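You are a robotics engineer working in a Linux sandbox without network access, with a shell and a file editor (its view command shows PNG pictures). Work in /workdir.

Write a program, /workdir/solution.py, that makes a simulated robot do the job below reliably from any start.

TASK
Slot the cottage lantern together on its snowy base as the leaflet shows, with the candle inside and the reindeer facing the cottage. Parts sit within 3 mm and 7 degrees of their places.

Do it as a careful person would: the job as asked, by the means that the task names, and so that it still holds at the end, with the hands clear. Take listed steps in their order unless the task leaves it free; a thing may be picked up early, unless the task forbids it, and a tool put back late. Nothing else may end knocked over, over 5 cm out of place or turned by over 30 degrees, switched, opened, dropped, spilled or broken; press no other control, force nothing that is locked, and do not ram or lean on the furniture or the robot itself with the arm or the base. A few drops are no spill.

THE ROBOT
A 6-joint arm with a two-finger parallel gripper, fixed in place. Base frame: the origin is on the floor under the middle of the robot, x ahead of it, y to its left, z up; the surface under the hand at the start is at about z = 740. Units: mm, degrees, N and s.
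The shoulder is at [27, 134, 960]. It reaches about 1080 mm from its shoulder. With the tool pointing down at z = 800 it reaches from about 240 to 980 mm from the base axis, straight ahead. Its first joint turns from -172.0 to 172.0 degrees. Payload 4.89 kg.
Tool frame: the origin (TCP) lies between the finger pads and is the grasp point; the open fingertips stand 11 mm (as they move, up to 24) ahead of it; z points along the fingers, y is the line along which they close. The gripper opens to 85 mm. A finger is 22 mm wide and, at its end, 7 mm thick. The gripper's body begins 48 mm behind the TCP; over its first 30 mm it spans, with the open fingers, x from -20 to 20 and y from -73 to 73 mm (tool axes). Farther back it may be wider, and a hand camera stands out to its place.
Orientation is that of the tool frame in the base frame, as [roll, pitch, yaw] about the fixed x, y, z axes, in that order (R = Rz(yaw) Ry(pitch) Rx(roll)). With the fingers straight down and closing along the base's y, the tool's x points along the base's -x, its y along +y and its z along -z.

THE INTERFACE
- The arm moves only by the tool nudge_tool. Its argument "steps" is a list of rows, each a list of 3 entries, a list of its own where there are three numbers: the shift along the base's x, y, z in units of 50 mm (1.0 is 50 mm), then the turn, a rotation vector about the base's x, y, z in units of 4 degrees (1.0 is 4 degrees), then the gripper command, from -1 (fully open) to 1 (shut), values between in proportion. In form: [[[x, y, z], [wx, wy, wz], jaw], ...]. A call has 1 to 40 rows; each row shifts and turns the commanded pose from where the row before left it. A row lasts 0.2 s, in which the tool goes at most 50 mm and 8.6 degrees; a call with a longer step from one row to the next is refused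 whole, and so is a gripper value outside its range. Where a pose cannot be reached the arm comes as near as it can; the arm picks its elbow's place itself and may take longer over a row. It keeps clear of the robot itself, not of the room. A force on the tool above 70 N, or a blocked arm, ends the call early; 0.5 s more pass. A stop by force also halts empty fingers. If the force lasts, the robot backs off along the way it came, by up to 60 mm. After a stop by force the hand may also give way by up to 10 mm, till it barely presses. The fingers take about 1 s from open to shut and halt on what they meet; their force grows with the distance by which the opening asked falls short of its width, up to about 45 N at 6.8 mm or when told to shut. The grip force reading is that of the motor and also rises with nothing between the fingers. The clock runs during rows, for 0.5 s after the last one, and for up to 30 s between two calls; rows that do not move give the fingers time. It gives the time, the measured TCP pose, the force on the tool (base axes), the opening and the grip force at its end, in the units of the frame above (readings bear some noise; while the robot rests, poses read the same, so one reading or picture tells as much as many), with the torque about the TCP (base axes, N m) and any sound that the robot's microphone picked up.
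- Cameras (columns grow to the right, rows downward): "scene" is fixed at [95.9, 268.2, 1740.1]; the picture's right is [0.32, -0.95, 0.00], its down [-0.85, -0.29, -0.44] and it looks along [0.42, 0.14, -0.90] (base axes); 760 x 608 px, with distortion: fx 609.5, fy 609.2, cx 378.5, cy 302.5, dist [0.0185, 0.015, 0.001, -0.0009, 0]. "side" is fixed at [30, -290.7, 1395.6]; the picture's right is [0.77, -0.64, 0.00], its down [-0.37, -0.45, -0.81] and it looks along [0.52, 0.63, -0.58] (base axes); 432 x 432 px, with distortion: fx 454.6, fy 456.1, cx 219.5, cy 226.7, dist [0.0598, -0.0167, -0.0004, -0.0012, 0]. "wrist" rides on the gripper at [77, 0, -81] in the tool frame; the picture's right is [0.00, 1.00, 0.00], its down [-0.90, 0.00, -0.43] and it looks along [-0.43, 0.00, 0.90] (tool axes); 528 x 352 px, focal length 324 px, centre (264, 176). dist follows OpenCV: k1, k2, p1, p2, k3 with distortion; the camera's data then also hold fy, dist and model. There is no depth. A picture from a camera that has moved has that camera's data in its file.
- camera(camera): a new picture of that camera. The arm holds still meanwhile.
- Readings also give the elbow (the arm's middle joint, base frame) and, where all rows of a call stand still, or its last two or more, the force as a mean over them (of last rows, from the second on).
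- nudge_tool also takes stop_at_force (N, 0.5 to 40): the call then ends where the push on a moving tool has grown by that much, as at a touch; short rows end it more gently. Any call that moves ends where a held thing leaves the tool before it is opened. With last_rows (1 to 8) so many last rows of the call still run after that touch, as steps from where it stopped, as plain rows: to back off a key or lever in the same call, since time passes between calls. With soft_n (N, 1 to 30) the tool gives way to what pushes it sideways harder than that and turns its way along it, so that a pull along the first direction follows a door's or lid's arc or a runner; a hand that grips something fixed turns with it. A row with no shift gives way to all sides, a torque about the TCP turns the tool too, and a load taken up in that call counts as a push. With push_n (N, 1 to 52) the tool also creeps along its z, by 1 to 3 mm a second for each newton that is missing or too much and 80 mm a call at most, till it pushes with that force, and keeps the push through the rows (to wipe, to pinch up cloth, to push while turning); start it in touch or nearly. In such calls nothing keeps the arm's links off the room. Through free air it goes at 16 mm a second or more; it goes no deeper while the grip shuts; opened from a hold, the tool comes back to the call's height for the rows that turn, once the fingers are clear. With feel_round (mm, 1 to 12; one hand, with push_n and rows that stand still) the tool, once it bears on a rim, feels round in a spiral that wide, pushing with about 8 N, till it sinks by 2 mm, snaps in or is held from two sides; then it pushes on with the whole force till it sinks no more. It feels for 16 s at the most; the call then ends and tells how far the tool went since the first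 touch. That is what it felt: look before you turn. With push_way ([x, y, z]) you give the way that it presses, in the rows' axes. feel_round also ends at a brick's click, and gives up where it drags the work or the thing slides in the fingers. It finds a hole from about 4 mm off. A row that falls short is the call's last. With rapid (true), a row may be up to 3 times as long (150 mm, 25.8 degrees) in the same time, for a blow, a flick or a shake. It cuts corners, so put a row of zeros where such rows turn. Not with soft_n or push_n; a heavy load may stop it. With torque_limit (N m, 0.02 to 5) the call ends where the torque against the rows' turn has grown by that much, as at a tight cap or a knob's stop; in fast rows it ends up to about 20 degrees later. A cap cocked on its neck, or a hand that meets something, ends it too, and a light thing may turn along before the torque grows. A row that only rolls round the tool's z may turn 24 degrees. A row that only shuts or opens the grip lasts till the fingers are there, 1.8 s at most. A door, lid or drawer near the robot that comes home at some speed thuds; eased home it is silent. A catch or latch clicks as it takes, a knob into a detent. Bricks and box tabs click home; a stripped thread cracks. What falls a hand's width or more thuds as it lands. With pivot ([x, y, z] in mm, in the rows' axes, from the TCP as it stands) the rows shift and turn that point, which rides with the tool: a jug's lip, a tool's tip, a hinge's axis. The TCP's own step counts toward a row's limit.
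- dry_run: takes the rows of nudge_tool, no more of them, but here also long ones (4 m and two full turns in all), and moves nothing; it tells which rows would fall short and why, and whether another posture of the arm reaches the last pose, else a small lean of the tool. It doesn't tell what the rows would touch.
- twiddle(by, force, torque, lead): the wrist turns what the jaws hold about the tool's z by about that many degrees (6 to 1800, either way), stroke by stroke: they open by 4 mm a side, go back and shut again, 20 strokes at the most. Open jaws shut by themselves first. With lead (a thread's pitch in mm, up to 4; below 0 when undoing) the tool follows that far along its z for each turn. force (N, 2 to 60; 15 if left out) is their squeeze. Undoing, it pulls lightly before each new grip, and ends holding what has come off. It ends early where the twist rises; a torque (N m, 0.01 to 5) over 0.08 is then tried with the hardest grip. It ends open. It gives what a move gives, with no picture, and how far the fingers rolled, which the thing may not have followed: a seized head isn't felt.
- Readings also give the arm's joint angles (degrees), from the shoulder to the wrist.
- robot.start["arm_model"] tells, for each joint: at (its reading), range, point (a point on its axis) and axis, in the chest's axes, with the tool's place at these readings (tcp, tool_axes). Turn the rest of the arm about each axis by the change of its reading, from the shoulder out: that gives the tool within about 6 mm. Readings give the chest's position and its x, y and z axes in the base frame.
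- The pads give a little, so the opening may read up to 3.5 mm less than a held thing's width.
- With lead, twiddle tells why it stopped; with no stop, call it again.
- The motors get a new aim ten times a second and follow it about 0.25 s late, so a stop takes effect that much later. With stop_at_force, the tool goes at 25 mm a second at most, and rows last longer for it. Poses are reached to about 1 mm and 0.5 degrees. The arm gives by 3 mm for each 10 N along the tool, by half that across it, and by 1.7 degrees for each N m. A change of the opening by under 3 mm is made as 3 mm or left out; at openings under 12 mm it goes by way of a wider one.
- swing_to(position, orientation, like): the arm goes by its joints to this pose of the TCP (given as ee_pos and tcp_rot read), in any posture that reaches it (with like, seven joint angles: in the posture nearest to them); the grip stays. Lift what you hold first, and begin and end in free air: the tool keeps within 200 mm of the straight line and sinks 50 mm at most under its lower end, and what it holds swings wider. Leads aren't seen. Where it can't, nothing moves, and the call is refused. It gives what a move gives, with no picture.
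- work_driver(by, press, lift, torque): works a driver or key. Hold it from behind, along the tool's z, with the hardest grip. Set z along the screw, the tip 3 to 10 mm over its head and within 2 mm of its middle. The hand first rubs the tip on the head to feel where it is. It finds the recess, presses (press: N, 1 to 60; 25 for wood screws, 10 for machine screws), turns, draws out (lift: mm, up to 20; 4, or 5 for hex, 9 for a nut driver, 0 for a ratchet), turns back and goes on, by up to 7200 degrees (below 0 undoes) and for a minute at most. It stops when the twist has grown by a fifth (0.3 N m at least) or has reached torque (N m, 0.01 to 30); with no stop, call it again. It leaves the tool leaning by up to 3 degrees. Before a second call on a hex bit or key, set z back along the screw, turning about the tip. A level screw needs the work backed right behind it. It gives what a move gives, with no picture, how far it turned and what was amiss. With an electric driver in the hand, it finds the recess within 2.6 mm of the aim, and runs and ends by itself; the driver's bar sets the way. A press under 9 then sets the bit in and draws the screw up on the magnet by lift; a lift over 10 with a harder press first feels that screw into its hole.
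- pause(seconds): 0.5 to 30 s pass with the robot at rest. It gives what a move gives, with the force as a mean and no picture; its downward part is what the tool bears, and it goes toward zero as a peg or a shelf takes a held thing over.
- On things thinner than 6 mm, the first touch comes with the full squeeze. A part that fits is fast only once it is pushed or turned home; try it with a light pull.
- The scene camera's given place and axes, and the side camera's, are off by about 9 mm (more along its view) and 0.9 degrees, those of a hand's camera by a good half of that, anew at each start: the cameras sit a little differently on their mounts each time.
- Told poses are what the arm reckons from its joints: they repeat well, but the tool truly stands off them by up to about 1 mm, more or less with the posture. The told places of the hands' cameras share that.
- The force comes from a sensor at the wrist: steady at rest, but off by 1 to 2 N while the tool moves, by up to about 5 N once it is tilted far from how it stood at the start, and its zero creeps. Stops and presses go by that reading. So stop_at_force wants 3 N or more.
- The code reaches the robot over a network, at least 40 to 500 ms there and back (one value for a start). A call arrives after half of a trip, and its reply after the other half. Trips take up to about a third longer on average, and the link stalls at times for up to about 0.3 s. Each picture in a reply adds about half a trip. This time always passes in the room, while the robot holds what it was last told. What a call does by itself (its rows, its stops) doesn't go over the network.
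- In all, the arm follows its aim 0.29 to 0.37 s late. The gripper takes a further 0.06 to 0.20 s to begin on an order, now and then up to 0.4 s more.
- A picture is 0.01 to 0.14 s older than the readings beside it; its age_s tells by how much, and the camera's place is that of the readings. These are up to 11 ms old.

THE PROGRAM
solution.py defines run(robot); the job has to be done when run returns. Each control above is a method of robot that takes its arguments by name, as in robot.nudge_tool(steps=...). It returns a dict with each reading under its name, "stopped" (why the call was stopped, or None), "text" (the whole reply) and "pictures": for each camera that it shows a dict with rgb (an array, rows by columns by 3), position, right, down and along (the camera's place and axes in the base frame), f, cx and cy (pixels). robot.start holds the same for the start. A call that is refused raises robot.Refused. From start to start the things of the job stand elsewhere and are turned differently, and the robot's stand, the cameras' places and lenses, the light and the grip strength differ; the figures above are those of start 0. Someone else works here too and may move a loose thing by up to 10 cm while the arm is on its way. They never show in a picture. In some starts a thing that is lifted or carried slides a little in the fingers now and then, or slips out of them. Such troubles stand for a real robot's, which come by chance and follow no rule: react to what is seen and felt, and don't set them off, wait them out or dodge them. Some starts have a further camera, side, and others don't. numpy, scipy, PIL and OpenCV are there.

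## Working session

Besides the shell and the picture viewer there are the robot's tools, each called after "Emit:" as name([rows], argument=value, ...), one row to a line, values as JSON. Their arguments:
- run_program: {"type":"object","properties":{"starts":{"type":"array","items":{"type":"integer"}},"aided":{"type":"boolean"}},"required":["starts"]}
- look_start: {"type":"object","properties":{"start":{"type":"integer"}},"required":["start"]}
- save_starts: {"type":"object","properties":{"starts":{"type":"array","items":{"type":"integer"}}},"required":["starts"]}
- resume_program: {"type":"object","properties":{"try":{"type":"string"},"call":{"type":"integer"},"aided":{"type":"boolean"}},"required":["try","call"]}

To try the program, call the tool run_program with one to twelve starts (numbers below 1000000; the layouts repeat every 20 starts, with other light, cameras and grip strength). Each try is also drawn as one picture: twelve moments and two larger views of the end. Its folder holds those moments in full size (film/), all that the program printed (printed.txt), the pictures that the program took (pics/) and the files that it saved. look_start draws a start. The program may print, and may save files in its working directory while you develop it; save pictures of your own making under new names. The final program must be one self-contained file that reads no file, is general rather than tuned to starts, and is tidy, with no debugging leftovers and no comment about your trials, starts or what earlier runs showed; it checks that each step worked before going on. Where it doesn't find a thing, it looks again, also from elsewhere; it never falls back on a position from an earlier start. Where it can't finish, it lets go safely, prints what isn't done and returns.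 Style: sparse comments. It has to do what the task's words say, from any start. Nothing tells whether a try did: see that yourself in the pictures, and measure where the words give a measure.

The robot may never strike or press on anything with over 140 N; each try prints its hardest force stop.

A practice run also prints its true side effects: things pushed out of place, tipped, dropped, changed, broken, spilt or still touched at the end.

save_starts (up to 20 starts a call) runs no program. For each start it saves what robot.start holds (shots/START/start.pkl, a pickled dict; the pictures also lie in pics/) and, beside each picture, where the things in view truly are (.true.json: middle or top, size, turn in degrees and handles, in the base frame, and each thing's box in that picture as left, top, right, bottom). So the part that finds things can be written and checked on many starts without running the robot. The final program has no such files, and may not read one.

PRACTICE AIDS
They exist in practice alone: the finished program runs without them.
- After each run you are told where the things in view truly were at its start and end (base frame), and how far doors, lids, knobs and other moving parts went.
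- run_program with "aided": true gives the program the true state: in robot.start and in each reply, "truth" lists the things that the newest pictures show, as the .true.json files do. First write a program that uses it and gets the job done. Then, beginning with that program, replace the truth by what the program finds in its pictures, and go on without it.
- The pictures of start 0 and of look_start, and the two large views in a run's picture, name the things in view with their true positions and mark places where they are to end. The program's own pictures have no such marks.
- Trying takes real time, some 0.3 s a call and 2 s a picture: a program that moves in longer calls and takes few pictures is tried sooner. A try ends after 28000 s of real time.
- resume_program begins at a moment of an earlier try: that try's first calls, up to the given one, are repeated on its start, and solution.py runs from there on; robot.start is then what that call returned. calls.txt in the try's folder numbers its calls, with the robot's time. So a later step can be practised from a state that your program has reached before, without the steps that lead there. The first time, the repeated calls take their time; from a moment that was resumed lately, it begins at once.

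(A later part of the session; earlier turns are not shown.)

```bash
cd /workdir; cat dev/job.py
```

```text
# ---------------------------------------------------------------- looking

LEVEL = (20, 20, 5, 0.1, 0.1, 5)
SIDES = [((-65, 48), (0, 55), (65, 48)), ((-100, 60), (-25, 45), (40, 70)), ((-40, 70), (25, 45), (100, 60))]


def looking(at, distance, azimuth, elevation):
    h, el = heading(azimuth), np.radians(elevation)
    z, x = np.cos(el) * h - np.sin(el) * EZ, np.cross(EZ, h)
    return pose(at - distance * z, np.array([x, np.cross(z, x), z]).T)


class Scout:
    """Takes the hand round the table and keeps the scene up to date. held: the load's pose in the tool frame."""

    def __init__(self, robot):
        self.robot, self.arm = robot, Arm(robot)
        self.scene = Scene(self.arm.kin)
        self.mount = np.eye(4)
        self.lens = inv(self.arm.T) @ place_of(robot.start["pictures"]["wrist"])
        self.pictures, self.surveys, self.calibrated = 1, 0, False
        self.load = self.held = None

    def look(self):
        reply = self.robot.camera(camera="wrist")
        picture = reply["pictures"]["wrist"]
        self.pictures += 1
        self.lens = self.lens @ twist(offset_of(inv(self.arm.T @ self.lens) @ place_of(picture)) / self.pictures)
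        view = View(picture, self.lens, self.arm.width, self.mount)
        record(self, reply, view)  #D
        return view

    def raised(self, tool, extra=0):
        """The pose lifted till the hand and its load pass over all the parts, and drawn into reach."""
        P = hand_shape(40).points
        if self.load:
            P = np.vstack([P, apply(self.held, self.load.shape.points)])
        tool = shifted(tool, EZ * max(0, self.scene.tallest(self.load) + 22 + extra - apply(tool, P)[:, 2].min()))
        while np.hypot(*tool[:2, 3]) > 600 and not self.arm.kin.reaches(tool):
            tool = shifted(tool, -15 * heading(bearing(tool[:3, 3])))
        return tool

    def go(self, goal):
        """Up, across and down."""
        bodies = [hand_shape(round(max(self.arm.width, 42.5 * (1 - self.arm.jaw))))]
        bodies += [self.load.shape.moved(self.held)] if self.load else []
        for extra in (0, 25, 70, 160):
            legs = [self.raised(T, extra) for T in (self.arm.aim, goal)]
            if all(self.scene.room(b, T, self.load) > 12 for T in self.arm.path(legs[0], legs[1:], 40, 20) for b in bodies):
                break
        if self.arm.meets_itself(*legs, goal) or not self.arm.reach(*legs, goal):
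            say("short", offset_of(goal)[:3], offset_of(inv(goal) @ self.arm.T), self.arm.q, self.arm.stopped)  #D
            self.scene.missed.append(goal)
            raise Trouble("the arm didn't get through")

    def watch(self, at, distance, wishes):
        """A picture from the first of these (azimuth, elevation) that is free, or None."""
        for azimuth, elevation in wishes:
            tool = looking(at, distance, azimuth, elevation) @ inv(self.lens)
            if self.scene.ease(tool) > 4 and self.scene.room(hand_shape(85), tool) > 20:
                self.arm.open(85)
                with contextlib.suppress(Trouble):
                    self.go(tool)
                    return self.look()

    def watch_round(self, at, distance, sides):
        """Pictures from these sides (turn from the arm's own, elevation), or from near them."""
        out = bearing(at)
        views = [self.watch(at, distance, [(out + k * turn, el - d) for k in (1, 0.5) for d in (0, 12, 22)]) for turn, el in sides]
        return [view for view in views if view]

    def watch_part(self, part, earlier):
        """A picture from where most of the part shows, away from the earlier ones."""
        def merit(wish):
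            cam = looking(part.centre, 230, *wish)
            fresh = all(cam[:3, 2] @ view.cam[:3, 2] < 0.9 for view in earlier)
            return self.scene.shows(part, cam[:3, 3]) * (fresh + 0.1) * (1 - abs(wrap(wish[0] - out)) / 500)

        out = bearing(part.centre)
        wishes = itertools.product(out + np.arange(-180, 180, 20), (45, 65))
        return self.watch(part.centre, 230, sorted(wishes, key=merit, reverse=True))

    def survey(self):
        """Pictures of the whole table, each time from other places."""
        turn = (0, 10, -10)[self.surveys % 3]
        self.surveys += 1
        views = [self.watch(radius * heading(a + turn) + self.scene.table * EZ, 470, [(a + turn, el - d) for d in (0, 8, 16)])
                 for radius, el, azimuths in ((470, 80, (-12, 20, 52)), (760, 66, (52, 30, 8, -14))) for a in azimuths]
        return [view for view in views if view]

    def find_base(self, views):
        scene, base = self.scene, self.scene.base

        def built(T):
            return [(p.shape, T @ inv(base.T) @ p.T) for p in scene.parts if p.placed]

        poses = [T @ S for T in self.scene.top.scan(BASE, 16, views, range(0, 180, 3), 12) for S in (np.eye(4), HALF_TURN)]
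        rough = [fit(BASE, T, views, LEVEL, built(T), (8, 5, 4)) for T in poses + ([] if base.T is None else [base.T])]
        for guess in sorted(rough, key=lambda m: -m.worth)[:4]:
            say("base guess", offset_of(guess.T), round(guess.worth, 1))  #D
            close = self.watch_round(guess.T[:3, 3], 280, [(0, 65)])
            for S in (np.eye(4), HALF_TURN) if close else ():
                match = locate(BASE, guess.T @ S, close, (14, 14, 8, 0, 0, 4), LEVEL, built(guess.T @ S))
                say("  close", round(match.share, 2), match.count)  #D
                if match.share > 0.78 and match.count > 80:
                    return scene.shift(base, match.T)
        raise Trouble("the base wasn't found")

    def calibrate(self):
        base = self.scene.base
        views = self.watch_round(base.T[:3, 3], 230, ((0, 52), (-90, 64), (-45, 90), (45, 90), (90, 64)))
        pairs = [(locate(BASE, base.T, [view], (10, 10, 10, 0, 0, 3), [20] * 6), view) for view in views]
        say("cal", [round(m.share, 2) for m, _ in pairs])  #D
        if len(pairs) < 3 or min(match.share for match, _ in pairs) < 0.7:
            raise Trouble("the base didn't show well from all sides")
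        base.T = calibrate(*zip(*pairs), self.mount)
        self.scene.table = self.scene.top.z = base.T[2, 3] - 16
        self.calibrated = True
        say("mount", offset_of(self.mount), "base", offset_of(base.T))  #D

    def find_board(self, board, views):
        """The plates in its racks tell which board it is and which way round it lies."""
        racked = [p for p in self.scene.parts if p.rack and p.rack[0] is board and not p.placed]

        def shares(T):
            return [fit(p.shape, T @ pose(p.rack[1]), views, (1, 1, 0.2, 0.3, 0.3, 0.5), [(BOARD, T)]).share for p in racked]

        for guess in self.scene.top.scan(BOARD, 15, views, range(0, 180, 2), 16) if racked else ():
            T = fit(BOARD, guess, views, (20, 20, 0.2, 0.1, 0.1, 5), (), (8, 5, 3, 2)).T
            for S in (T, T @ HALF_TURN):
                say("  rack", board.name, offset_of(S)[[0, 1, 5]], [round(s, 2) for s in shares(S)])  #D
                if np.median(shares(S)) > 0.6:
                    board.T = S
                    for part in racked:
                        part.T = S @ pose(part.rack[1])
                    return
        if board.T is None:
            raise Trouble("the %s wasn't found" % board.name)

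    def take_stock(self):
        """Surveys the table and finds whatever isn't known or has moved."""
        scene, views = self.scene, self.survey()

        def gone(thing):
            return thing.T is None or fit(thing.shape, thing.T, views, [1] * 6, scene.around(thing.centre, thing)).share < 0.5

        self.scene.top = Table(views, scene.table)
        if gone(scene.leaflet):
            poses = self.scene.top.scan(LEAFLET, 0, views, range(-180, 0, 2), 8)
            scene.leaflet.T = max((fit(LEAFLET, T, views, LEVEL, (), (8, 5, 4)) for T in poses), key=lambda m: m.worth).T
        self.find_base(views)
        if not self.calibrated:
            self.calibrate()
        for board in filter(gone, scene.boards):
            self.find_board(board, views)
        for part in scene.parts:
            if not part.rack and not part.placed and gone(part):
                part.T = None
        for spot in self.scene.top.spots(views, [scene.boards, [scene.base]], scene.known()):
            missing = [p for p in scene.parts if p.T is None]
            if missing and all(p.T is None or np.linalg.norm(p.centre - spot) > 30 for p in scene.parts):
                self.identify(missing, spot, self.watch_round(spot, 270, SIDES[(self.surveys - 1) % 3]))

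    def identify(self, parts, spot, views):
        """Notes which of the parts, if any, rests at the spot."""
        scene = self.scene
        matches = [find_at(p.shape, spot, views, scene.around(spot), functools.partial(scene.gap, p)) for p in parts]
        match, part = max(zip(matches, parts), key=lambda o: o[0].worth)
        say("  spot", spot, *["%s %.2f/%d" % (p.name, m.share, m.count) for m, p in zip(matches, parts)])  #D
        if match.share > 0.68 and match.worth > 4.2:
            part.T = match.T
            say("  found", part.name, offset_of(part.T), round(tilt_of(part.T)), err(part))  #D

    def search(self, part):
        """Looks for a part round the place where it was last, also up on the cottage, then all over the table."""
        scene = self.scene
        if part.T is not None:
            site, part.T = np.r_[part.centre[:2], scene.table + 8], None
            views = self.watch_round(site, 300, SIDES[(self.surveys - 1) % 3])
            spots = self.scene.top.spots(views, [scene.boards, [scene.base]], scene.known()) if views else []
            for spot in [p for p in spots if np.linalg.norm(p - site) < 130][:3] + [site + h * EZ for h in (0, 45, 85)]:
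                if part.T is None:
                    self.identify([part], spot, views)
        if part.T is None:
            self.take_stock()
        if part.T is None:
            raise Trouble("it wasn't found")

    def track(self, host, view, span):
        """Renews the pose of the base or of a board; False if it plainly isn't there."""
        others = self.scene.around(host.centre, host)
        match = locate(host.shape, host.T, [view], (span, span, 0, 0, 0, span / 2), (5, 5, 0.3, 0.05, 0.05, 3), others)
        say("  " + host.name, round(match.share, 2), match.count, offset_of(inv(host.T) @ match.T))  #D
        if match.share > 0.6 and match.count > 30:
            self.scene.shift(host, match.T)
        return match.share > 0.6 or match.count <= 30

    def sight(self, part):
        """Close pictures in which the part's pose is refined; None if it isn't there."""
        scene, views = self.scene, []
        spans = (8, 8, 4, 10, 10, 0) if part.is_roof else (8, 8, 8, 0, 0, 0) if part.shape is CANDLE else (8, 8, 4, 0, 0, 4)
        for _ in range(2):
            view = self.watch_part(part, views)
            if not view:
                break
            views.append(view)
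            if np.linalg.norm(part.centre - scene.base.centre) < 130:
                self.track(scene.base, view, 3)
            match = locate(part.shape, part.T, views, spans, part.slack(), scene.around(part.centre, part))
            say("  sight", round(match.share, 2), match.count, offset_of(inv(part.T) @ match.T))  #D
            if match.share > 0.6 and match.count > 30:
                part.T = match.T
                return views


# ---------------------------------------------------------------- building

ASIDES = [(0, 0.8), (0, -0.8), (1.5, 0), (-1.5, 0), (0, 1.6), (0, -1.6), (1.5, 0.8), (-1.5, -0.8), (3, 0), (-3, 0)]
PATIENCE = 8


class Builder(Scout):
    grip = origin = None

    def aim_at(self, T):
        return T @ inv(self.held)

    def pick(self, part, start, grip, views):
        arm, scene = self.arm, self.scene
        part.T, tool = start, start @ grip.G
        way, others = grip.way(tool), scene.around(part.centre, part)
        clear = (apply(start, part.shape.points) @ way).max() + 8 - (apply(tool, hand_shape(grip.width).points) @ way).min()
        clear = max(clear, 55 * grip.pinch)
        arm.open(grip.opening)
        self.go(shifted(tool, clear * way))
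        near = self.look()
        say("  alone", round(fit(part.shape, start, [near], part.slack(), others).share, 2))  #D
        if fit(part.shape, start, [near], part.slack(), others).share < 0.4:
            raise Trouble("it isn't where it was")
        part.T = fit(part.shape, start, views + [near], part.slack(), others).T
        say("  near", offset_of(inv(start) @ part.T), "tilt", round(tilt_of(tool)), "grip", grip.width, grip.pinch, offset_of(grip.G)[:3])  #D
        tool = part.T @ grip.G
        down = arm.move(shifted(tool, (clear - 5) * way), shifted(tool, 4 * grip.pinch * way), step=5, rest=1, stop_at_force=8)
        if down and grip.pinch:
            arm.move(shifted(tool, -2.2 * EZ), step=0.6, stop_at_force=4)
            say("  pinch", bool(arm.stopped), arm.force, (arm.T - tool)[:3, 3], (arm.aim - tool)[:3, 3])  #D
            down = (arm.T - tool)[2, 3] < 1.5
        shut = grip.width - 4.5 if grip.pinch else 0
        if not down or abs(arm.grip(shut) - grip.width + 0.4) > 2.5:
            say("  missed", down, arm.width, offset_of(inv(tool) @ arm.T))  #D
            for other in part.spares if grip.pinch else ():
                other.cost += 5 * (other.width == grip.width) + 5 * (other is grip)
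            arm.grip(grip.opening)
            arm.move(shifted(tool, clear * way), step=10)
            raise Trouble("the fingers didn't get hold of it")
        say("  grip", arm.width, "force", arm.force, "err", offset_of(inv(tool) @ arm.T))  #D
        self.held = twist(offset_of(inv(arm.T) @ part.T @ grip.G) * [1, 0, 1, 0, 1, 0]) @ inv(grip.G)
        self.load, self.grip, self.origin, arm.least = part, grip, part.T, max(arm.width - 2.5, shut + 1)
        out = shifted(arm.aim, scene.way_out(part, grip))
        say("  out", (out - arm.aim)[:3, 3])  #D
        if not arm.move(out, shifted(out, 50 * EZ), step=8):
            raise Trouble("it is stuck")

    def release(self):
        arm, self.load = self.arm, None
        arm.least = None
        arm.move(shifted(arm.aim, EZ * max(0, (arm.T - arm.aim)[2, 3] - 0.5)))
        arm.grip(self.grip.opening)
        arm.move(shifted(arm.aim, 50 * self.grip.way(arm.aim)), step=10)

    def track_load(self, view):
        """Follows the load as it slides or turns between the pads. Held by its faces, a plate shows too little."""
        part = self.load
        part.T = view.tool @ self.held
        if self.grip.width > 10:
            shape, others = part.shape.moved(self.held), self.scene.around(part.centre, part)
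            sigma = (6, 0.4, 6, 0.5, 8, 0.5)
            near = fit(shape, view.tool, [view], sigma, others)
            far = locate(shape, view.tool, [view], (4, 0, 4, 0, 60, 0) if self.grip.pinch else (14, 0, 14, 0, 8, 0), sigma, others)
            match = far if far.share > near.share + 0.1 else near
            say("  load", round(near.share, 2), round(far.share, 2), match.count, offset_of(inv(view.tool) @ match.T))  #D
            if match.share > 0.55:
                part.T = match.T @ self.held
                self.held = inv(view.tool) @ part.T

    def check_on(self, host, span):
        """A picture that renews the poses of the load and of what it is to go into."""
        view = self.look()
        self.track_load(view)
        if not self.track(host, view, span):
            raise Trouble("the %s isn't where it was" % host.name)
        return view

    def put(self, part, host, place):
        """Brings the load to a place on the base or on a board, and lets go; False if it doesn't go in."""
        depth, snag = (part.depth, part.snag) if host is self.scene.base else (TAB, 8.5)
        roof = part.is_roof and host is self.scene.base
        T = host.T @ place @ pose((-15, 0, 70)) if roof else shifted(host.T @ place, (depth + 35) * EZ)
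        self.go(self.raised(self.aim_at(T)))
        view = self.check_on(host, 6)
        if not (self.seat_roof(part, place, view) if roof else self.seat(part, host, place, depth, snag)):
            return False
        part.T = host.T @ place
        self.release()
        return True

    def seat(self, part, host, place, depth, snag):
        """Lowers the part by touch. The highest stop tells how far it has slid in the fingers."""
        arm = self.arm
        across = (host.T @ place)[:3, 2 if part.is_roof else 1]

        def tool(height, aside=(0, 0)):
            return self.aim_at(shifted(host.T @ place, np.array([*aside, height]) @ [np.cross(across, EZ), across, EZ]))

        def height():
            return (arm.T - tool(0))[2, 3]

        arm.reach(tool(depth + 35), step=20)
        if not arm.move(tool(depth + 10), step=3, stop_at_force=5):
            arm.move(shifted(arm.aim, (depth + 4) * EZ), step=5)
        self.check_on(host, 2)
        highest, short = depth, depth < 20
        for aside in [(0, 0)] + [(0, 4), (0, 0)] * short + ASIDES:
            arm.reach(tool(height(), aside), step=10)
            e0 = offset_of(inv(host.T @ place) @ arm.T @ self.held)  #D
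            if short or arm.move(tool(8, aside), step=2.5, stop_at_force=8):
                arm.move(tool(-4, aside), step=1.2, stop_at_force=6 if self.grip.pinch else 12)
            say("  seat", aside, e0, "->", offset_of(inv(host.T @ place) @ arm.T @ self.held), "F", arm.force, bool(arm.stopped))  #D
            highest = max(highest, height())
            if height() < snag + highest - depth:
                return True
            arm.move(shifted(arm.aim, (depth + 6) * EZ), step=6)
            if self.grip.pinch:
                self.check_on(host, 2)
        return False

    def seat_roof(self, part, place, view):
        """The slots leave half a millimetre along the ridge, so the roof is steered by the gables' tabs."""
        arm, scene = self.arm, self.scene
        gables = [p for p in scene.parts if p.shape in (DOOR_GABLE, WINDOW_GABLE)]
        for bias in (0, 0.4, -0.4, 0, 0.8, -0.8):
            seat, shifts = scene.base.T @ place, []
            for gable in gables:
                gable.T = fit(gable.shape, gable.T, [view], (0.4, 0.4, 0.2, 1.5, 0.2, 1), scene.around(gable.centre, gable)).T
                tab = max(apply(gable.T, [(23.6, 0, 82.9), (-23.6, 0, 82.9)]), key=lambda p: p @ seat[:3, 0])
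                shifts.append(apply(inv(seat), tab) - [-16, 0, 3])
            say("  tabs", np.round(shifts, 2).tolist())  #D
            seat = seat @ pose(np.mean(shifts, axis=0) * [1, 1, 0])
            hover = shifted(seat @ pose((-1.3, bias, 7)), 5 * EZ)
            arm.reach(self.aim_at(seat @ pose((-3, 0, 25))), self.aim_at(hover), step=15)
            self.line_up(part, gables, seat, hover)
            entered = shifted(arm.aim, -7 * EZ)
            arm.move(entered, shifted(entered, -9 * seat[:3, 2]), step=0.8, stop_at_force=12)
            say("  seat", bias, offset_of(inv(seat) @ arm.T @ self.held), "F", arm.force, bool(arm.stopped))  #D
            if (inv(seat) @ arm.T @ self.held)[2, 3] < part.snag:
                return True
            arm.move(shifted(arm.aim, 8 * EZ), step=2)
            arm.reach(self.aim_at(seat @ pose((-5, 0, 50))), step=15)
            view = self.check_on(scene.base, 2)
        return False

    def line_up(self, roof, gables, seat, hover):
        """Brings the roof's slots over the tabs; the last tenths come from rolling the hand, which is finer."""
        arm, slots, roll = self.arm, np.array([-16, 0, -4]), 0
        pair = Shape(*(s.moved(inv(seat) @ g.T) for g in gables for s in g.shape.solids))
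        others = [(p.shape, p.T) for p in self.scene.parts if p.placed and p not in gables]
        for _ in range(7):
            view = self.look()
            self.track_load(view)
            seen = fit(pair, seat, [view], (0.3, 1, 0.3, 0.05, 0.05, 0.05), others + [(roof.shape, roof.T)])
            miss = apply(inv(seen.T) @ roof.T, slots) - apply(inv(seat) @ hover, slots)
            say("  miss", round(seen.share, 2), seen.count, np.round(miss, 2).tolist(), roll)  #D
            near = abs(miss[0]) < 1 and abs(miss[2]) < 2
            if near and abs(miss[1]) < 0.22:
                return
            lever = inv(self.held)[2, 3] + 4
            turn, shift = -np.degrees(miss[1] / lever), np.zeros(3)
            if not near or abs(roll + turn) > 1.3:
                turn, shift = -roll, -seat[:3, :3] @ (miss - [0, np.radians(roll) * lever, 0])
            roll += turn
            arm.move(pose(arm.aim[:3, 3] + shift, rot(seat[:3, 0] * turn) @ arm.aim[:3, :3]), rest=1)

    def set_down(self):
        """Leaves the load in a rack or on a free spot, as upright as the grip allows, or else where it came from."""
        arm, scene, part = self.arm, self.scene, self.load
        arm.move(self.raised(arm.aim))
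        self.track_load(self.look())
        for poses, slotted in scene.rests(part):
            rest = scene.easiest(poses, Grip(inv(self.held), self.grip.width, pinch=self.grip.pinch), part)[0]
            say("  rest", len(poses), slotted, rest is not None and (offset_of(rest), round(tilt_of(rest @ inv(self.held)))))  #D
            if rest is not None and not slotted:
                break
            board = rest is not None and min(scene.boards, key=lambda b: np.linalg.norm((b.T - rest)[:3, 3]))
            if board and self.put(part, board, inv(board.T) @ rest):
                return
        rest = self.origin if rest is None else rest
        self.go(self.aim_at(shifted(rest, 35 * EZ)))
        self.track_load(self.look())
        arm.reach(self.aim_at(shifted(rest, 30 * EZ)))
        if arm.move(self.aim_at(shifted(rest, 5 * EZ)), step=2, stop_at_force=4):
            arm.move(self.aim_at(shifted(rest, -6 * EZ)), step=0.7, stop_at_force=4)
        say("  down", offset_of(inv(rest) @ arm.T @ self.held), arm.force, bool(arm.stopped))  #D
        part.T = shifted(rest, -EZ)
        self.release()

    def advance(self, part, views):
        """Puts the part in its place or, if no grip allows that, where it can be gripped better."""
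        scene, base = self.scene, self.scene.base
        places = [base.T @ part.place @ S for S in part.turns]
        plan = scene.plan(part, part.holds, places) or part.depth == TAB and scene.plan(part, part.spares, places)
        if plan:
            start, grip, place = plan
            place = inv(base.T) @ place
            self.pick(part, start, grip, views)
            if not self.put(part, base, place):
                raise Trouble("it didn't go in")
            return
        for poses, _ in scene.rests(part):
            plan = poses and scene.plan(part, part.spares, poses)
            if plan:
                self.pick(part, *plan[:2], views)
                return self.set_down()
        self.nudge(part)

    def nudge(self, part, length=45):
        """Pushes a part out of a corner."""
        arm = self.arm
        tool, way = self.scene.stroke(part, length)
        arm.open(0)
        self.go(shifted(tool, 60 * EZ))
        if arm.move(tool, step=4, stop_at_force=5) or (arm.T - tool)[2, 3] < 2:
            arm.move(shifted(arm.aim, (length + 6) * way), step=3, stop_at_force=6)
        say("  nudge", way, round(tilt_of(tool)), (arm.T - tool)[:3, 3], bool(arm.stopped))  #D
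        part.T = shifted(part.T, way * (way @ (arm.T - tool)[:3, 3] - 6))
        arm.move(shifted(arm.aim, -4 * way), shifted(arm.aim, 60 * EZ - 4 * way), step=10)

    def recover(self, part):
        """After a step that failed: frees the hand and renews what may have changed."""
        arm = self.arm
        if self.load and arm.least:
            self.set_down()
            self.take_stock()
        elif self.load:
            part.T, self.load = arm.T @ self.held, None
            arm.move(self.raised(arm.aim))
            self.search(part)

    def install(self, part):
        trouble, troubles = None, 0
        part.placed = False
        for _ in range(2 * PATIENCE):
            try:
                if self.load:
                    self.recover(part)
                elif trouble and troubles % 3 == 0:
                    self.take_stock()
                trouble = None
                views = part.T is not None and self.sight(part)
                if not views:
                    self.search(part)
                elif self.scene.at_home(part, part.T):
                    part.placed = True
                    return
                else:
                    self.advance(part, views)
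            except Trouble as error:
                trouble, troubles = error, troubles + 1
                print("%s: %s" % (part.name, trouble))
                say("TROUBLE", part.name, trouble)  #D
                if troubles == PATIENCE:
                    break
        raise Trouble("the %s isn't in its place" % part.name)

    def disturbed(self):
        """The parts that plainly aren't in their places any more."""
        scene, found = self.scene, []
        views = self.watch_round(scene.base.T[:3, 3] + 35 * EZ, 260, ((-80, 50), (0, 45), (80, 50)))
        for part in scene.parts if views and self.track(scene.base, views[-1], 3) else ():
            match = fit(part.shape, part.T, views, part.slack(), scene.around(part.centre, part))
            say("  final", part.name, round(match.share, 2), match.count, offset_of(inv(scene.base.T @ part.place) @ match.T)[:3])  #D
            if match.count > 100 and (match.share < (0.65 if part.is_roof else 0.33) or not scene.at_home(part, match.T)):
                found.append(part)
        return found

    def build(self):
        self.arm.move(shifted(self.arm.aim, EZ * max(0, 1070 - self.arm.aim[2, 3])))
        for tries_left in (2, 1, 0):
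            try:
                self.take_stock()
                break
            except Trouble:
                if not tries_left:
                    raise
        for part in self.scene.parts:
            say("\n" + part.name)  #D
            self.install(part)
        for part in self.disturbed():
            self.install(part)

    def retire(self):
        """Puts down what is still held and takes the hand clear."""
        try:
            if self.load and self.arm.least:
                self.set_down()
        except Trouble:
            self.arm.least = None
            self.arm.grip(85)
        self.load = None
        self.arm.move(self.raised(self.arm.aim, 60))


def run(robot):
    builder = Builder(robot)
    try:
        builder.build()
    except (Trouble, robot.Refused) as trouble:
        print("Stopped: %s. Not in place: %s." % (trouble, ", ".join(p.name for p in builder.scene.parts if not p.placed)))
    finally:  #D
        finish(builder)  #D
    builder.retire()
```

```bash
cd /workdir; cat dev/shapes.py dev/vision.py
```

```text
# ---------------------------------------------------------------- shapes

def box(x, y, w, h):
    return [(x - w / 2, y - h / 2), (x + w / 2, y - h / 2), (x + w / 2, y + h / 2), (x - w / 2, y + h / 2)]


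def arc(x, y, r, a=0, b=345, step=15):
    return [tuple(np.array([x, y]) + r * heading(t)[:2]) for t in np.arange(a, b + 1, step)]


def divided(loop, n):
    loop = np.array(loop, float)
    return np.array([a + (b - a) * k / n for a, b in zip(loop, np.roll(loop, -1, 0)) for k in range(n)])


def mirrored(half):
    return half + [(-x, y) for x, y in half[::-1] if x != 0]


def panes(y, size):
    d = size / 2 + 1
    return [box(i * d, y + j * d, size, size) for i in (-1, 1) for j in (-1, 1)]


class Solid:
    """A prism: an outline and its holes in the frame's xy plane, drawn from z = lo to hi."""

    def __init__(self, loops, lo, hi, frame=np.eye(4), spacing=2.5, cell=0.25):
        self.lo, self.hi, self.frame, self.cell, self.spacing = lo, hi, frame, cell, spacing
        self.loops = [np.array(loop, float) for loop in loops]
        for i, loop in enumerate(self.loops):
            if (cv2.contourArea(loop.astype(np.float32), True) > 0) != (i == 0):
                self.loops[i] = loop[::-1]
        self.low, self.high = np.r_[self.loops[0].min(0), lo], np.r_[self.loops[0].max(0), hi]
        self.corner = self.low[:2] - 12
        mask = np.zeros(np.ceil((self.high[:2] + 12 - self.corner) / cell).astype(int)[::-1], np.uint8)
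        cv2.fillPoly(mask, [np.round((l - self.corner) / cell * 16).astype(np.int32) for l in self.loops], 1, shift=4)
        inside, outside = (cv2.distanceTransform(m, cv2.DIST_L2, 5) for m in (mask, 1 - mask))
        self.field = (outside - np.maximum(inside - 1, 0)) * cell

    def distance(self, Q):
        """Signed distance of points given in the solid's frame."""
        at = (Q[..., :2] - self.corner) / self.cell
        held = np.clip(at, 0, np.array(self.field.shape[::-1]) - 1)
        i = (held + 0.5).astype(int)
        flat = self.field[i[..., 1], i[..., 0]] + np.abs(at - held).max(-1) * self.cell
        return np.maximum(flat, np.maximum(self.lo - Q[..., 2], Q[..., 2] - self.hi))

    def hides(self, eye, Q):
        ray = Q - eye
        ray[np.abs(ray) < 1e-6] = 1e-6
        a, b = (self.low - eye) / ray, (self.high - eye) / ray
        t0, t1 = np.maximum(np.minimum(a, b).max(1), 0), np.minimum(np.maximum(a, b).min(1), 1)
        hit = t1 > t0
        if hit.any():
            t = t0[hit, None] + (t1 - t0)[hit, None] * np.linspace(0, 1, 40)
            hit[hit] = (self.distance(eye + t[..., None] * ray[hit, None]) < -0.3).any(1)
        return hit

    def corners(self):
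        return apply(self.frame, [(x, y, z) for x, y in self.loops[0] for z in (self.lo, self.hi)])

    def moved(self, T):
        solid = copy.copy(self)
        solid.frame = T @ self.frame
        return solid

    def edges(self):
        """Points on the edges, as rows: place, direction, both faces' normals, rounded or not."""
        out = []
        for loop in self.loops:
            loop = np.c_[loop, np.zeros(len(loop))]
            sides = np.roll(loop, -1, 0) - loop
            normals = np.cross(unit(sides), EZ)
            for i, (p, side, n) in enumerate(zip(loop, sides, normals)):
                length = np.linalg.norm(side)
                count = max(1, round(length / self.spacing)) if length > 1.4 else 0
                for k in range(count):
                    for z, up in ((self.lo, -EZ), (self.hi, EZ)):
                        out.append(np.r_[p + side * (k + 0.5) / count + z * EZ, side / length, n, up, 0])
                count = max(2, round((self.hi - self.lo) / self.spacing)) if n @ normals[i - 1] < 0.9999 else 0
                for k in range(count):
                    z = self.lo + (self.hi - self.lo) * (k + 0.5) / count
                    out.append(np.r_[p + z * EZ, EZ, n, normals[i - 1], n @ normals[i - 1] > 0.85])
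        return moved_edges(np.array(out), self.frame)


def moved_edges(e, T):
    return np.c_[apply(T, e[:, :3]), (e[:, 3:12].reshape(-1, 3, 3) @ T[:3, :3].T).reshape(-1, 9), e[:, 12]]


def unhidden(eye, P, things):
    """Which of the points none of the things hides from the eye."""
    ok = np.ones(len(P), bool)
    for shape, T in things:
        for solid in shape.solids:
            if ok.any():
                back = inv(T @ solid.frame)
                ok[ok] = ~solid.hides(apply(back, eye), apply(back, P[ok]))
    return ok


class Shape:
    def __init__(self, *solids, plain=(), edges=None):
        """Plain solids take up room, but their edges are not looked for."""
        self.solids, self.bulk = solids, solids + tuple(plain)
        self.edges = np.vstack([s.edges() for s in solids]) if edges is None else edges
        self.points = np.vstack([s.edges() for s in self.bulk])[:, :3]
        self.middle = (self.points.min(0) + self.points.max(0)) / 2
        self.radius = np.linalg.norm(self.points - self.middle, axis=1).max()

    def shown(self, eye):
        """The edge points that can be seen from this place in the shape's frame."""
        e = self.edges
        ray = unit(eye - e[:, :3])
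        a, b = (ray * e[:, 6:9]).sum(1) > 0, (ray * e[:, 9:12]).sum(1) > 0
        e = e[np.where(e[:, 12] > 0, a != b, a | b) & (np.abs((ray * e[:, 3:6]).sum(1)) < 0.985)]
        return e[unhidden(eye, e[:, :3], [(self, np.eye(4))])]

    def moved(self, T):
        shape = copy.copy(self)
        shape.solids, shape.bulk = ([s.moved(T) for s in solids] for solids in (self.solids, self.bulk))
        shape.edges, shape.points, shape.middle = moved_edges(self.edges, T), apply(T, self.points), apply(T, self.middle)
        return shape

    def distance(self, T, P):
        return np.min([s.distance(apply(inv(T @ s.frame), P)) for s in self.bulk], axis=0)


def turned(profile, step):
    """The edges of a round body with this (radius, z) profile; they show only on its outline."""
    P = np.array([(r, 0, z) for r, z in profile], float)
    sides = np.diff(P, axis=0)
    normals, out = np.cross(EY, unit(sides)), []
    for i, (p, side, n) in enumerate(zip(P, sides, normals)):
        if i and p[0] > 10:
            out.append(np.r_[p, EY, n, normals[i - 1]])
        count = round(abs(side[2]) / 1.5 - 0.3)
        for k in range(count):
            out.append(np.r_[p + side * (k + 0.5) / count, unit(side), rot(EZ * step / 2) @ n, rot(-EZ * step / 2) @ n])
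    out = np.reshape(out, (-1, 4, 3))
    return np.array([np.r_[(e @ rot(EZ * a).T).ravel(), 1] for a in np.arange(0, 360, step) for e in out])


# Plates: x along the plate, z up from the shoulder that stands on the base.
UPRIGHT = pose(R=rot(EX * 90))
TAB = 11.0
PITCH = 40.0
RIDGE = 93.6


def plate(loops, tab=0):
    parts = [Solid(loops, -2, 2, UPRIGHT, spacing=1.8)]
    if tab:
        half = [(tab / 2 - 1.2, -TAB), (tab / 2, 1.2 - TAB), (tab / 2, 0)]
        parts.append(Solid([mirrored(half)], -2, 2, UPRIGHT))
    return Shape(*parts)


GABLE = mirrored([(50, 0), (50, 51.6), (41.8, 58.5), (40.3, 56), (40.3, 30), (35.7, 30), (35.7, 56),
                  (34.2, 58.8), (34.2, 64.9), (24.5, 73), (28.2, 77.5), (28.1, 79.2), (19.2, 86.6),
                  (17.5, 86.5), (13.8, 82), (0, RIDGE)])
STAR = [tuple(np.array([0, 66]) + (7.5, 3.5)[k % 2] * heading(90 + 36 * k)[:2]) for k in range(10)]
BOUGHS = [(28, 0), (28, 6), (16, 30), (23, 30), (11, 55), (17, 55)]
PICKETS = [(x + dx, y) for x in (20, 10, 0, -10, -20)
           for dx, y in ((3.5, 20), (3.5, 24), (0, 29.3), (-3.5, 24), (-3.5, 20))][1:-1]
DEER = [(-20, 0), (20, 0), (20, 4.2), (17.2, 4.2), (15.6, 23.9), (17, 27.5), (16.4, 30.9), (21.4, 35.2),
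        (20.2, 37.6), (14.2, 33.5), (8.4, 35.1), (-7.4, 35.2), (-11.6, 48.9), (-8.4, 55.9), (-1.3, 62.3),
        (-2.6, 64.2), (-5.4, 63.1), (-6.7, 66.6), (-8.9, 66.2), (-8.3, 60.4), (-10.7, 58.3), (-15.2, 63.2),
        (-17, 61.8), (-12.5, 55), (-14.6, 50.2), (-24, 46.8), (-26.1, 44.5), (-26.1, 42.1), (-24.1, 40),
        (-17.8, 40.4), (-14.6, 29), (-14.3, 23.1), (-15.2, 4.2), (-20, 4.2)]

DOOR_GABLE = plate([GABLE, [(-12, 5), (12, 5)] + arc(0, 35, 12, 0, 180), STAR], 40)
WINDOW_GABLE = plate([GABLE, arc(0, 68, 6, 0, 340, 20)] + panes(36, 11), 40)
WALL = plate([mirrored([(29.7, 30), (29.7, 2.5), (28.2, 0)][::-1]
                       + [(34.3, 30), (34.3, 2.5), (35.8, 0), (42, 0), (42, 58.6)])] + panes(31.5, 10))
TABBED_FIR = plate([mirrored(BOUGHS + [(7.6, 76), (3.8, 76), (2.3, 73.5), (2.3, 42)])], 24)
POINTED_FIR = plate([mirrored([(2.3, 42), (2.3, 2.5), (3.8, 0)] + BOUGHS + [(0, 92)])])
REINDEER = plate([DEER, [(-10.4, 4.2), (12.7, 4.2), (11, 21), (-9.7, 21.2)]], 24)
FENCE = plate([[(-23.5, 0), (23.5, 0)] + PICKETS] + [box(x, 11.2, 3, 10) for x in (-15, -5, 5, 15)], 24)

# Roofs: origin in the middle of the top face, x toward the scalloped eave.
SHEET = [[(-40, 48), (-40, -48)] + [p for y in range(-42, 43, 12) for p in arc(34, y, 6, -90, 60, 30)] + [(34, 48)],
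         box(-16, 32, 15, 5), box(-16, -32, 15, 5)]
CHIMNEY_ROOF = Shape(Solid(SHEET, -4, 0), Solid([[(11, 0), (-15, 31), (-28.8, 19.4), (-12.5, 0)]], -9, 9, UPRIGHT))
DORMER_ROOF = Shape(Solid(SHEET, -4, 0), Solid([[(17, 0), (1, 19), (-21, 0)]], -12, 12, UPRIGHT))

# The candle's origin is under its foot; those of the base and the boards are in the middle of their tops.
WAX = [(0, 0), (17, 0), (18, 1), (18, 33), (17, 34), (0, 34)]
FLAME = [(1.5, 34), (3.6, 38), (4.2, 41), (3.1, 46), (0.6, 52)]
CANDLE = Shape(Solid([arc(0, 0, 17.6, 0, 350, 10)], 0.4, 33.6),
               plain=[Solid([arc(0, 0, 18)], 0, 34), Solid([arc(0, 0, 3, 0, 300, 60)], 34, 52)],
               edges=np.vstack([turned(WAX, 6), turned(FLAME, 10)]))
SLOTS = {"door": (-32, -14, 40.6), "window": (-32, 50, 40.6), "fir": (67, 28, 24.6),
         "deer": (62, -38, 24.6), "left": (-70, -56, 24.6), "right": (4, -56, 24.6)}
HOUSE = np.array([-32.0, 18.0, 0.0])
RIM = [p for k, (x, y) in enumerate(((92, 62), (-92, 62), (-92, -62), (92, -62)))
       for p in arc(x, y, 10, 90 * k, 90 * k + 90, 22.5)]
BASE = Shape(Solid([RIM, arc(*HOUSE[:2], 18.7, 0, 350, 10)] + [box(x, y, n, 4.6) for x, y, n in SLOTS.values()],
                   -12, 0, spacing=3), plain=[Solid([RIM], -16, -12, spacing=12, cell=1)])
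BASE.edges = BASE.edges[BASE.edges[:, 2] == 0]
STAND = Solid([divided([(0, 0), (193, 0), (140, 265), (130, 265)], 6)], -210, 210, pose(R=rot(EZ * 90)) @ UPRIGHT, 15, 2)
LEAFLET = Shape(Solid([box(0, 148.5, 420, 297)], -2, 0, pose(R=rot(EX * 63)), spacing=10, cell=2), plain=[STAND])


def board_shape(*slots):
    outline = divided(box(0, 0, 270, 220), 4)
    shape = Shape(Solid([outline] + [box(x, y, n, 4.6) for x, y, n in slots], -15, 0, spacing=5, cell=0.5))
    shape.slots = slots
    return shape


BOARD = board_shape()
WALL_BOARD = board_shape((65, 82, 41), (-65, 82, 41), (65, 30, 85), (-65, 30, 85))
GARDEN_BOARD = board_shape((-88, 70, 25), (0, 70, 57), (87.5, 70, 25), (-50, 0, 25), (50, 0, 25))


def linkage(opening):
    """The angle of the fingers' links, and how far their tips stand ahead of the TCP."""
    a = np.arccos((opening / 2 - 5.5) / 57.5) - np.arctan2(44, 37)
    return a, 37 * np.sin(a) + 44 * np.cos(a) - 33


@functools.lru_cache(None)
def hand_shape(opening):
    """The gripper with its linkage, palm, wrist and camera, in the tool frame."""
    w, (a, tip) = opening / 2, linkage(opening)
    knee = np.array([30.6 + 31.7 * np.cos(a - 0.12), -83.6 + 31.7 * np.sin(a - 0.12)])
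    pad = [(w, tip), (w + 7.5, tip), (w + 7.5, tip - 38), (w, tip - 38)]
    back = [(w + 7, tip - 1), (w + 11, tip - 1), (w + 14, tip - 8), (w + 17, tip - 40), (w + 33, tip - 48),
            knee + (7, 0), knee + (0, -10), (20, -85), (8, -78), (w + 2, tip - 46), (w + 7, tip - 38)]
    link = [(w + 2, tip - 41), (w + 13, tip - 39), (24, -72), (8, -80)]
    solids = []
    for side in (1, -1):
        frame = pose(R=np.array([EY * side, EZ, EX * side]).T)
        solids += [Solid([outline], -half, half, frame, 4, 0.5) for outline, half in ((pad, 11), (back, 12), (link, 19))]
    body = [Solid([arc(0, 0, r, 0, 345)], lo, hi, spacing=10, cell=2) for r, lo, hi in ((40, -150, -66), (55, -290, -150))]
    lens = Solid([[(30, -92), (62, -88), (101, -67), (113, -92), (75, -118), (30, -112)]], -26, 26, UPRIGHT, 6, 1)
    return Shape(*solids, plain=body + [lens])


# ---------------------------------------------------------------- seeing

def edge_field(rgb, blur):
    """Edge direction as a doubled angle, scaled by a soft measure of the contrast."""
    img = cv2.GaussianBlur(rgb, (0, 0), 0.7)
    gx, gy = (cv2.Sobel(img, cv2.CV_32F, dx, 1 - dx, scale=1 / 8) for dx in (1, 0))
    z = np.dstack([(gx * gx - gy * gy).mean(2), (2 * gx * gy).mean(2)])
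    size = np.linalg.norm(z, axis=2, keepdims=True) + 1e-6
    return cv2.GaussianBlur(z / size * np.minimum(1, np.sqrt(np.sqrt(size) / 25)) * size / (size + 3), (0, 0), blur)


def sample(img, uv):
    uv = uv.astype(np.float32)
    return cv2.remap(img, uv[..., 0], uv[..., 1], cv2.INTER_LINEAR, borderMode=cv2.BORDER_CONSTANT)


def place_of(picture):
    u, _, v = np.linalg.svd(np.array([picture["right"], picture["down"], picture["along"]], float).T)
    return pose(picture["position"], u @ v)


class View:
    """A wrist picture. Its true place is the told one, corrected by the mount."""

    def __init__(self, picture, lens, opening, mount):
        self.told, self.mount = place_of(picture), mount
        self.tool = self.told @ inv(lens)
        self.rgb = np.ascontiguousarray(picture["rgb"][..., :3], np.float32)
        self.light = (self.rgb / 255) ** 2.2
        self.size = np.array(self.rgb.shape[1::-1])
        self.f, self.centre = picture["f"], np.array([picture["cx"], picture["cy"]]) - 0.5
        self.hand = hand_shape(int(np.clip(round(opening), 0, 85)))
        self.fields = {}

    @property
    def cam(self):
        return self.told @ self.mount

    def project(self, P):
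        Q = apply(inv(self.cam), P)
        return Q[..., :2] / np.maximum(Q[..., 2:], 1) * self.f + self.centre

    def field(self, blur):
        if blur not in self.fields:
            self.fields[blur] = edge_field(self.rgb, blur)
        return self.fields[blur]

    def mask(self, outlines, margin=0):
        """The pixels inside the hulls of these sets of points, grown or shrunk by a margin."""
        mask = np.zeros(self.size[::-1], np.uint8)
        for P in outlines:
            ahead = P[apply(inv(self.cam), P)[:, 2] > 5]
            if len(ahead) > 2:
                cv2.fillConvexPoly(mask, cv2.convexHull(np.round(self.project(ahead)).astype(np.int32)), 1)
        grow = cv2.dilate if margin > 0 else cv2.erode
        return grow(mask, np.ones((2 * abs(margin) + 1,) * 2, np.uint8)) > 0

    def covered(self, things, margin=4):
        """The pixels taken up by these things and by the hand."""
        return self.mask([apply(T, s.corners()) for shape, T in things for s in shape.bulk]
                         + [apply(self.tool, s.corners()) for s in self.hand.solids], margin)

    def sees(self, P, others):
        uv = self.project(P)
        ok = ((uv > 3) & (uv < self.size - 4)).all(1)
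        ok[ok] = unhidden(self.cam[:3, 3], P[ok], list(others) + [(self.hand, self.tool)])
        return ok

    def edges(self, shape, T, others):
        """The shape's edge points that show, with their normals in the picture."""
        e = shape.shown(apply(inv(T), self.cam[:3, 3]))
        e = e[self.sees(apply(T, e[:, :3]), others)]
        e = e[np.unique(np.round(self.project(apply(T, e[:, :3])) / 1.5) @ [1, 1000], return_index=True)[1]]
        along = self.project(apply(T, e[:, :3] + 0.2 * e[:, 3:6])) - self.project(apply(T, e[:, :3]))
        return e[:, :3], unit(along[:, ::-1] * [1, -1])

    def nearest_edge(self, uv, normals, reach):
        """For each point, the place of the likeliest edge along its normal, and whether there is one."""
        s = np.arange(-reach - 2, reach + 2.1, 0.5)
        line = uv[:, None] + s[None, :, None] * normals[:, None]
        side = (normals[:, ::-1] * [1, -1])[:, None]
        profile = sum(sample(self.light, np.clip(line + k * side, 0, self.size - 1)) for k in (-1, 0, 1)) / 3
        slope = ndimage.gaussian_filter1d(profile, 1.0, axis=1, order=1) * 2
        g = np.sqrt((slope ** 2).mean(2))
        a, b, c = g[:, :-2], g[:, 1:-1], g[:, 2:]
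        s, contrast = s[1:-1], 116 * b / (profile[:, 1:-1].mean(2) + 0.002) ** 0.545
        worth = np.sqrt(contrast) * np.exp(-0.5 * (s / reach) ** 2) * ((b > a) & (b >= c) & (contrast > 3) & (np.abs(s) <= reach))
        i, rows = worth.argmax(1), np.arange(len(uv))
        a, b, c = a[rows, i], b[rows, i], c[rows, i]
        offset = s[i] + 0.25 * np.clip((a - c) / np.minimum(a - 2 * b + c, -1e-9), -1, 1)
        return uv + offset[:, None] * normals, worth[rows, i] > 0

    def slopes(self, T, P, normals):
        """Pixels along the normals for each mm and degree that the shape, or the camera, moves."""
        M = inv(self.cam) @ T
        Q = apply(M, P)
        g = self.f / Q[:, 2:] * np.c_[normals, -(normals * Q[:, :2]).sum(1) / Q[:, 2]]
        h = g @ M[:3, :3]
        return np.c_[h, np.radians(np.cross(P, h))], -np.c_[g, np.radians(np.cross(Q, g))]


class Match:
    def __init__(self, T, share=0.0, count=0):
        self.T, self.share, self.count = T, share, count
        self.worth = (share - 0.5) * np.sqrt(count)


def fit(shape, T, views, sigma, others=(), reaches=(3, 2, 1.5, 1.5), prior=None):
    """Draws a pose onto the edges in the pictures. sigma: how far (mm, degrees) it may leave the prior."""
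    prior, stiff = T if prior is None else prior, 1 / np.array(sigma, float) ** 2
    for reach in reaches:
        pairs = []
        for view in views:
            P, n = view.edges(shape, T, others)
            if len(P):
                pairs.append((view, P, n) + view.nearest_edge(view.project(apply(T, P)), n, reach))
        if not pairs:
            return Match(T)
        for _ in range(3):
            H, b, near = np.diag(stiff), -stiff * offset_of(inv(prior) @ T), []
            for view, P, n, q, found in pairs:
                r = ((q - view.project(apply(T, P))) * n).sum(1)
                J, w = view.slopes(T, P, n)[0], found / (1 + (3 * r / reach) ** 2)
                H, b = H + J.T @ (J * w[:, None]), b + J.T @ (w * r)
                near.append(found & (np.abs(r) < 0.6 * reach))
            T = T @ twist(np.linalg.solve(H, b))
    near = np.concatenate(near)
    return Match(T, near.mean(), len(near))


def hunt(shape, T, view, spans, others=(), keep=3):
    """The best poses on a grid round T; spans (mm, degrees) are in the shape's own axes."""
    P, n = view.edges(shape, T, others)
    if len(P) < 8:
        return [T]
    pick = np.unique(np.linspace(0, len(P) - 1, 250).astype(int))
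    P, n = P[pick], n[pick]
    pixels = np.sqrt((view.slopes(T, P, n)[0] ** 2).mean(0)) * np.array(spans, float)
    blur = 1.0
    while np.prod(2 * np.ceil(pixels / blur / 1.2) + 1) > 12000:
        blur *= 1.5
    axes = [np.linspace(-s, s, 2 * int(k) + 1) for s, k in zip(spans, np.ceil(pixels / blur / 1.2))]
    shifts, turns = (np.stack(np.meshgrid(*a, indexing="ij"), -1).reshape(-1, 3) for a in (axes[:3], axes[3:]))
    wanted = np.c_[n[:, 0] ** 2 - n[:, 1] ** 2, 2 * n[:, 0] * n[:, 1]]
    scores = np.array([(sample(view.field(blur), view.project(apply(T, P @ rot(w).T + shifts[:, None]))) * wanted).sum(2).mean(1)
                       for w in turns]).reshape([len(a) for a in axes[3:] + axes[:3]])
    peaks = np.flatnonzero(scores == ndimage.maximum_filter(scores, 3, mode="nearest"))
    peaks = peaks[np.argsort(-scores.ravel()[peaks])[:keep]]
    return [T @ pose(shifts[i % len(shifts)], rot(turns[i // len(shifts)])) for i in peaks]


def locate(shape, T, views, spans, sigma, others=()):
    """A grid search in the last picture, then a fit in all of them."""
    starts = hunt(shape, T, views[-1], spans, others)
    return max((fit(shape, S, views, sigma, others, prior=T) for S in starts), key=lambda m: m.share)


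def calibrate(matches, views, mount):
    """Finds how the camera sits on its mount, from pictures of the base. Gives the base's pose."""
    own = [inv(v.cam) @ fit(BASE, m.T, [v], [50] * 6).T for v, m in zip(views, matches)]
    corners = np.c_[box(0, 0, 150, 100), np.zeros(4)]
    level = pose(matches[0].T[:3, 3], rot(EZ * yaw_of(matches[0].T)))

    def base_at(x):
        return level @ pose(x[6:9], rot(EZ * x[9]))

    def misfit(x):
        base = apply(base_at(x), corners)
        seen = [apply(v.told @ twist(x[:6]) @ o, corners) - base for v, o in zip(views, own)]
        return np.r_[np.ravel(seen) / 0.2, x[:6] / [5, 5, 5, 0.5, 0.5, 0.5]]

    x = optimize.least_squares(misfit, np.zeros(10), loss="soft_l1").x
    mount[:] = twist(x[:6])
    return base_at(x)
```

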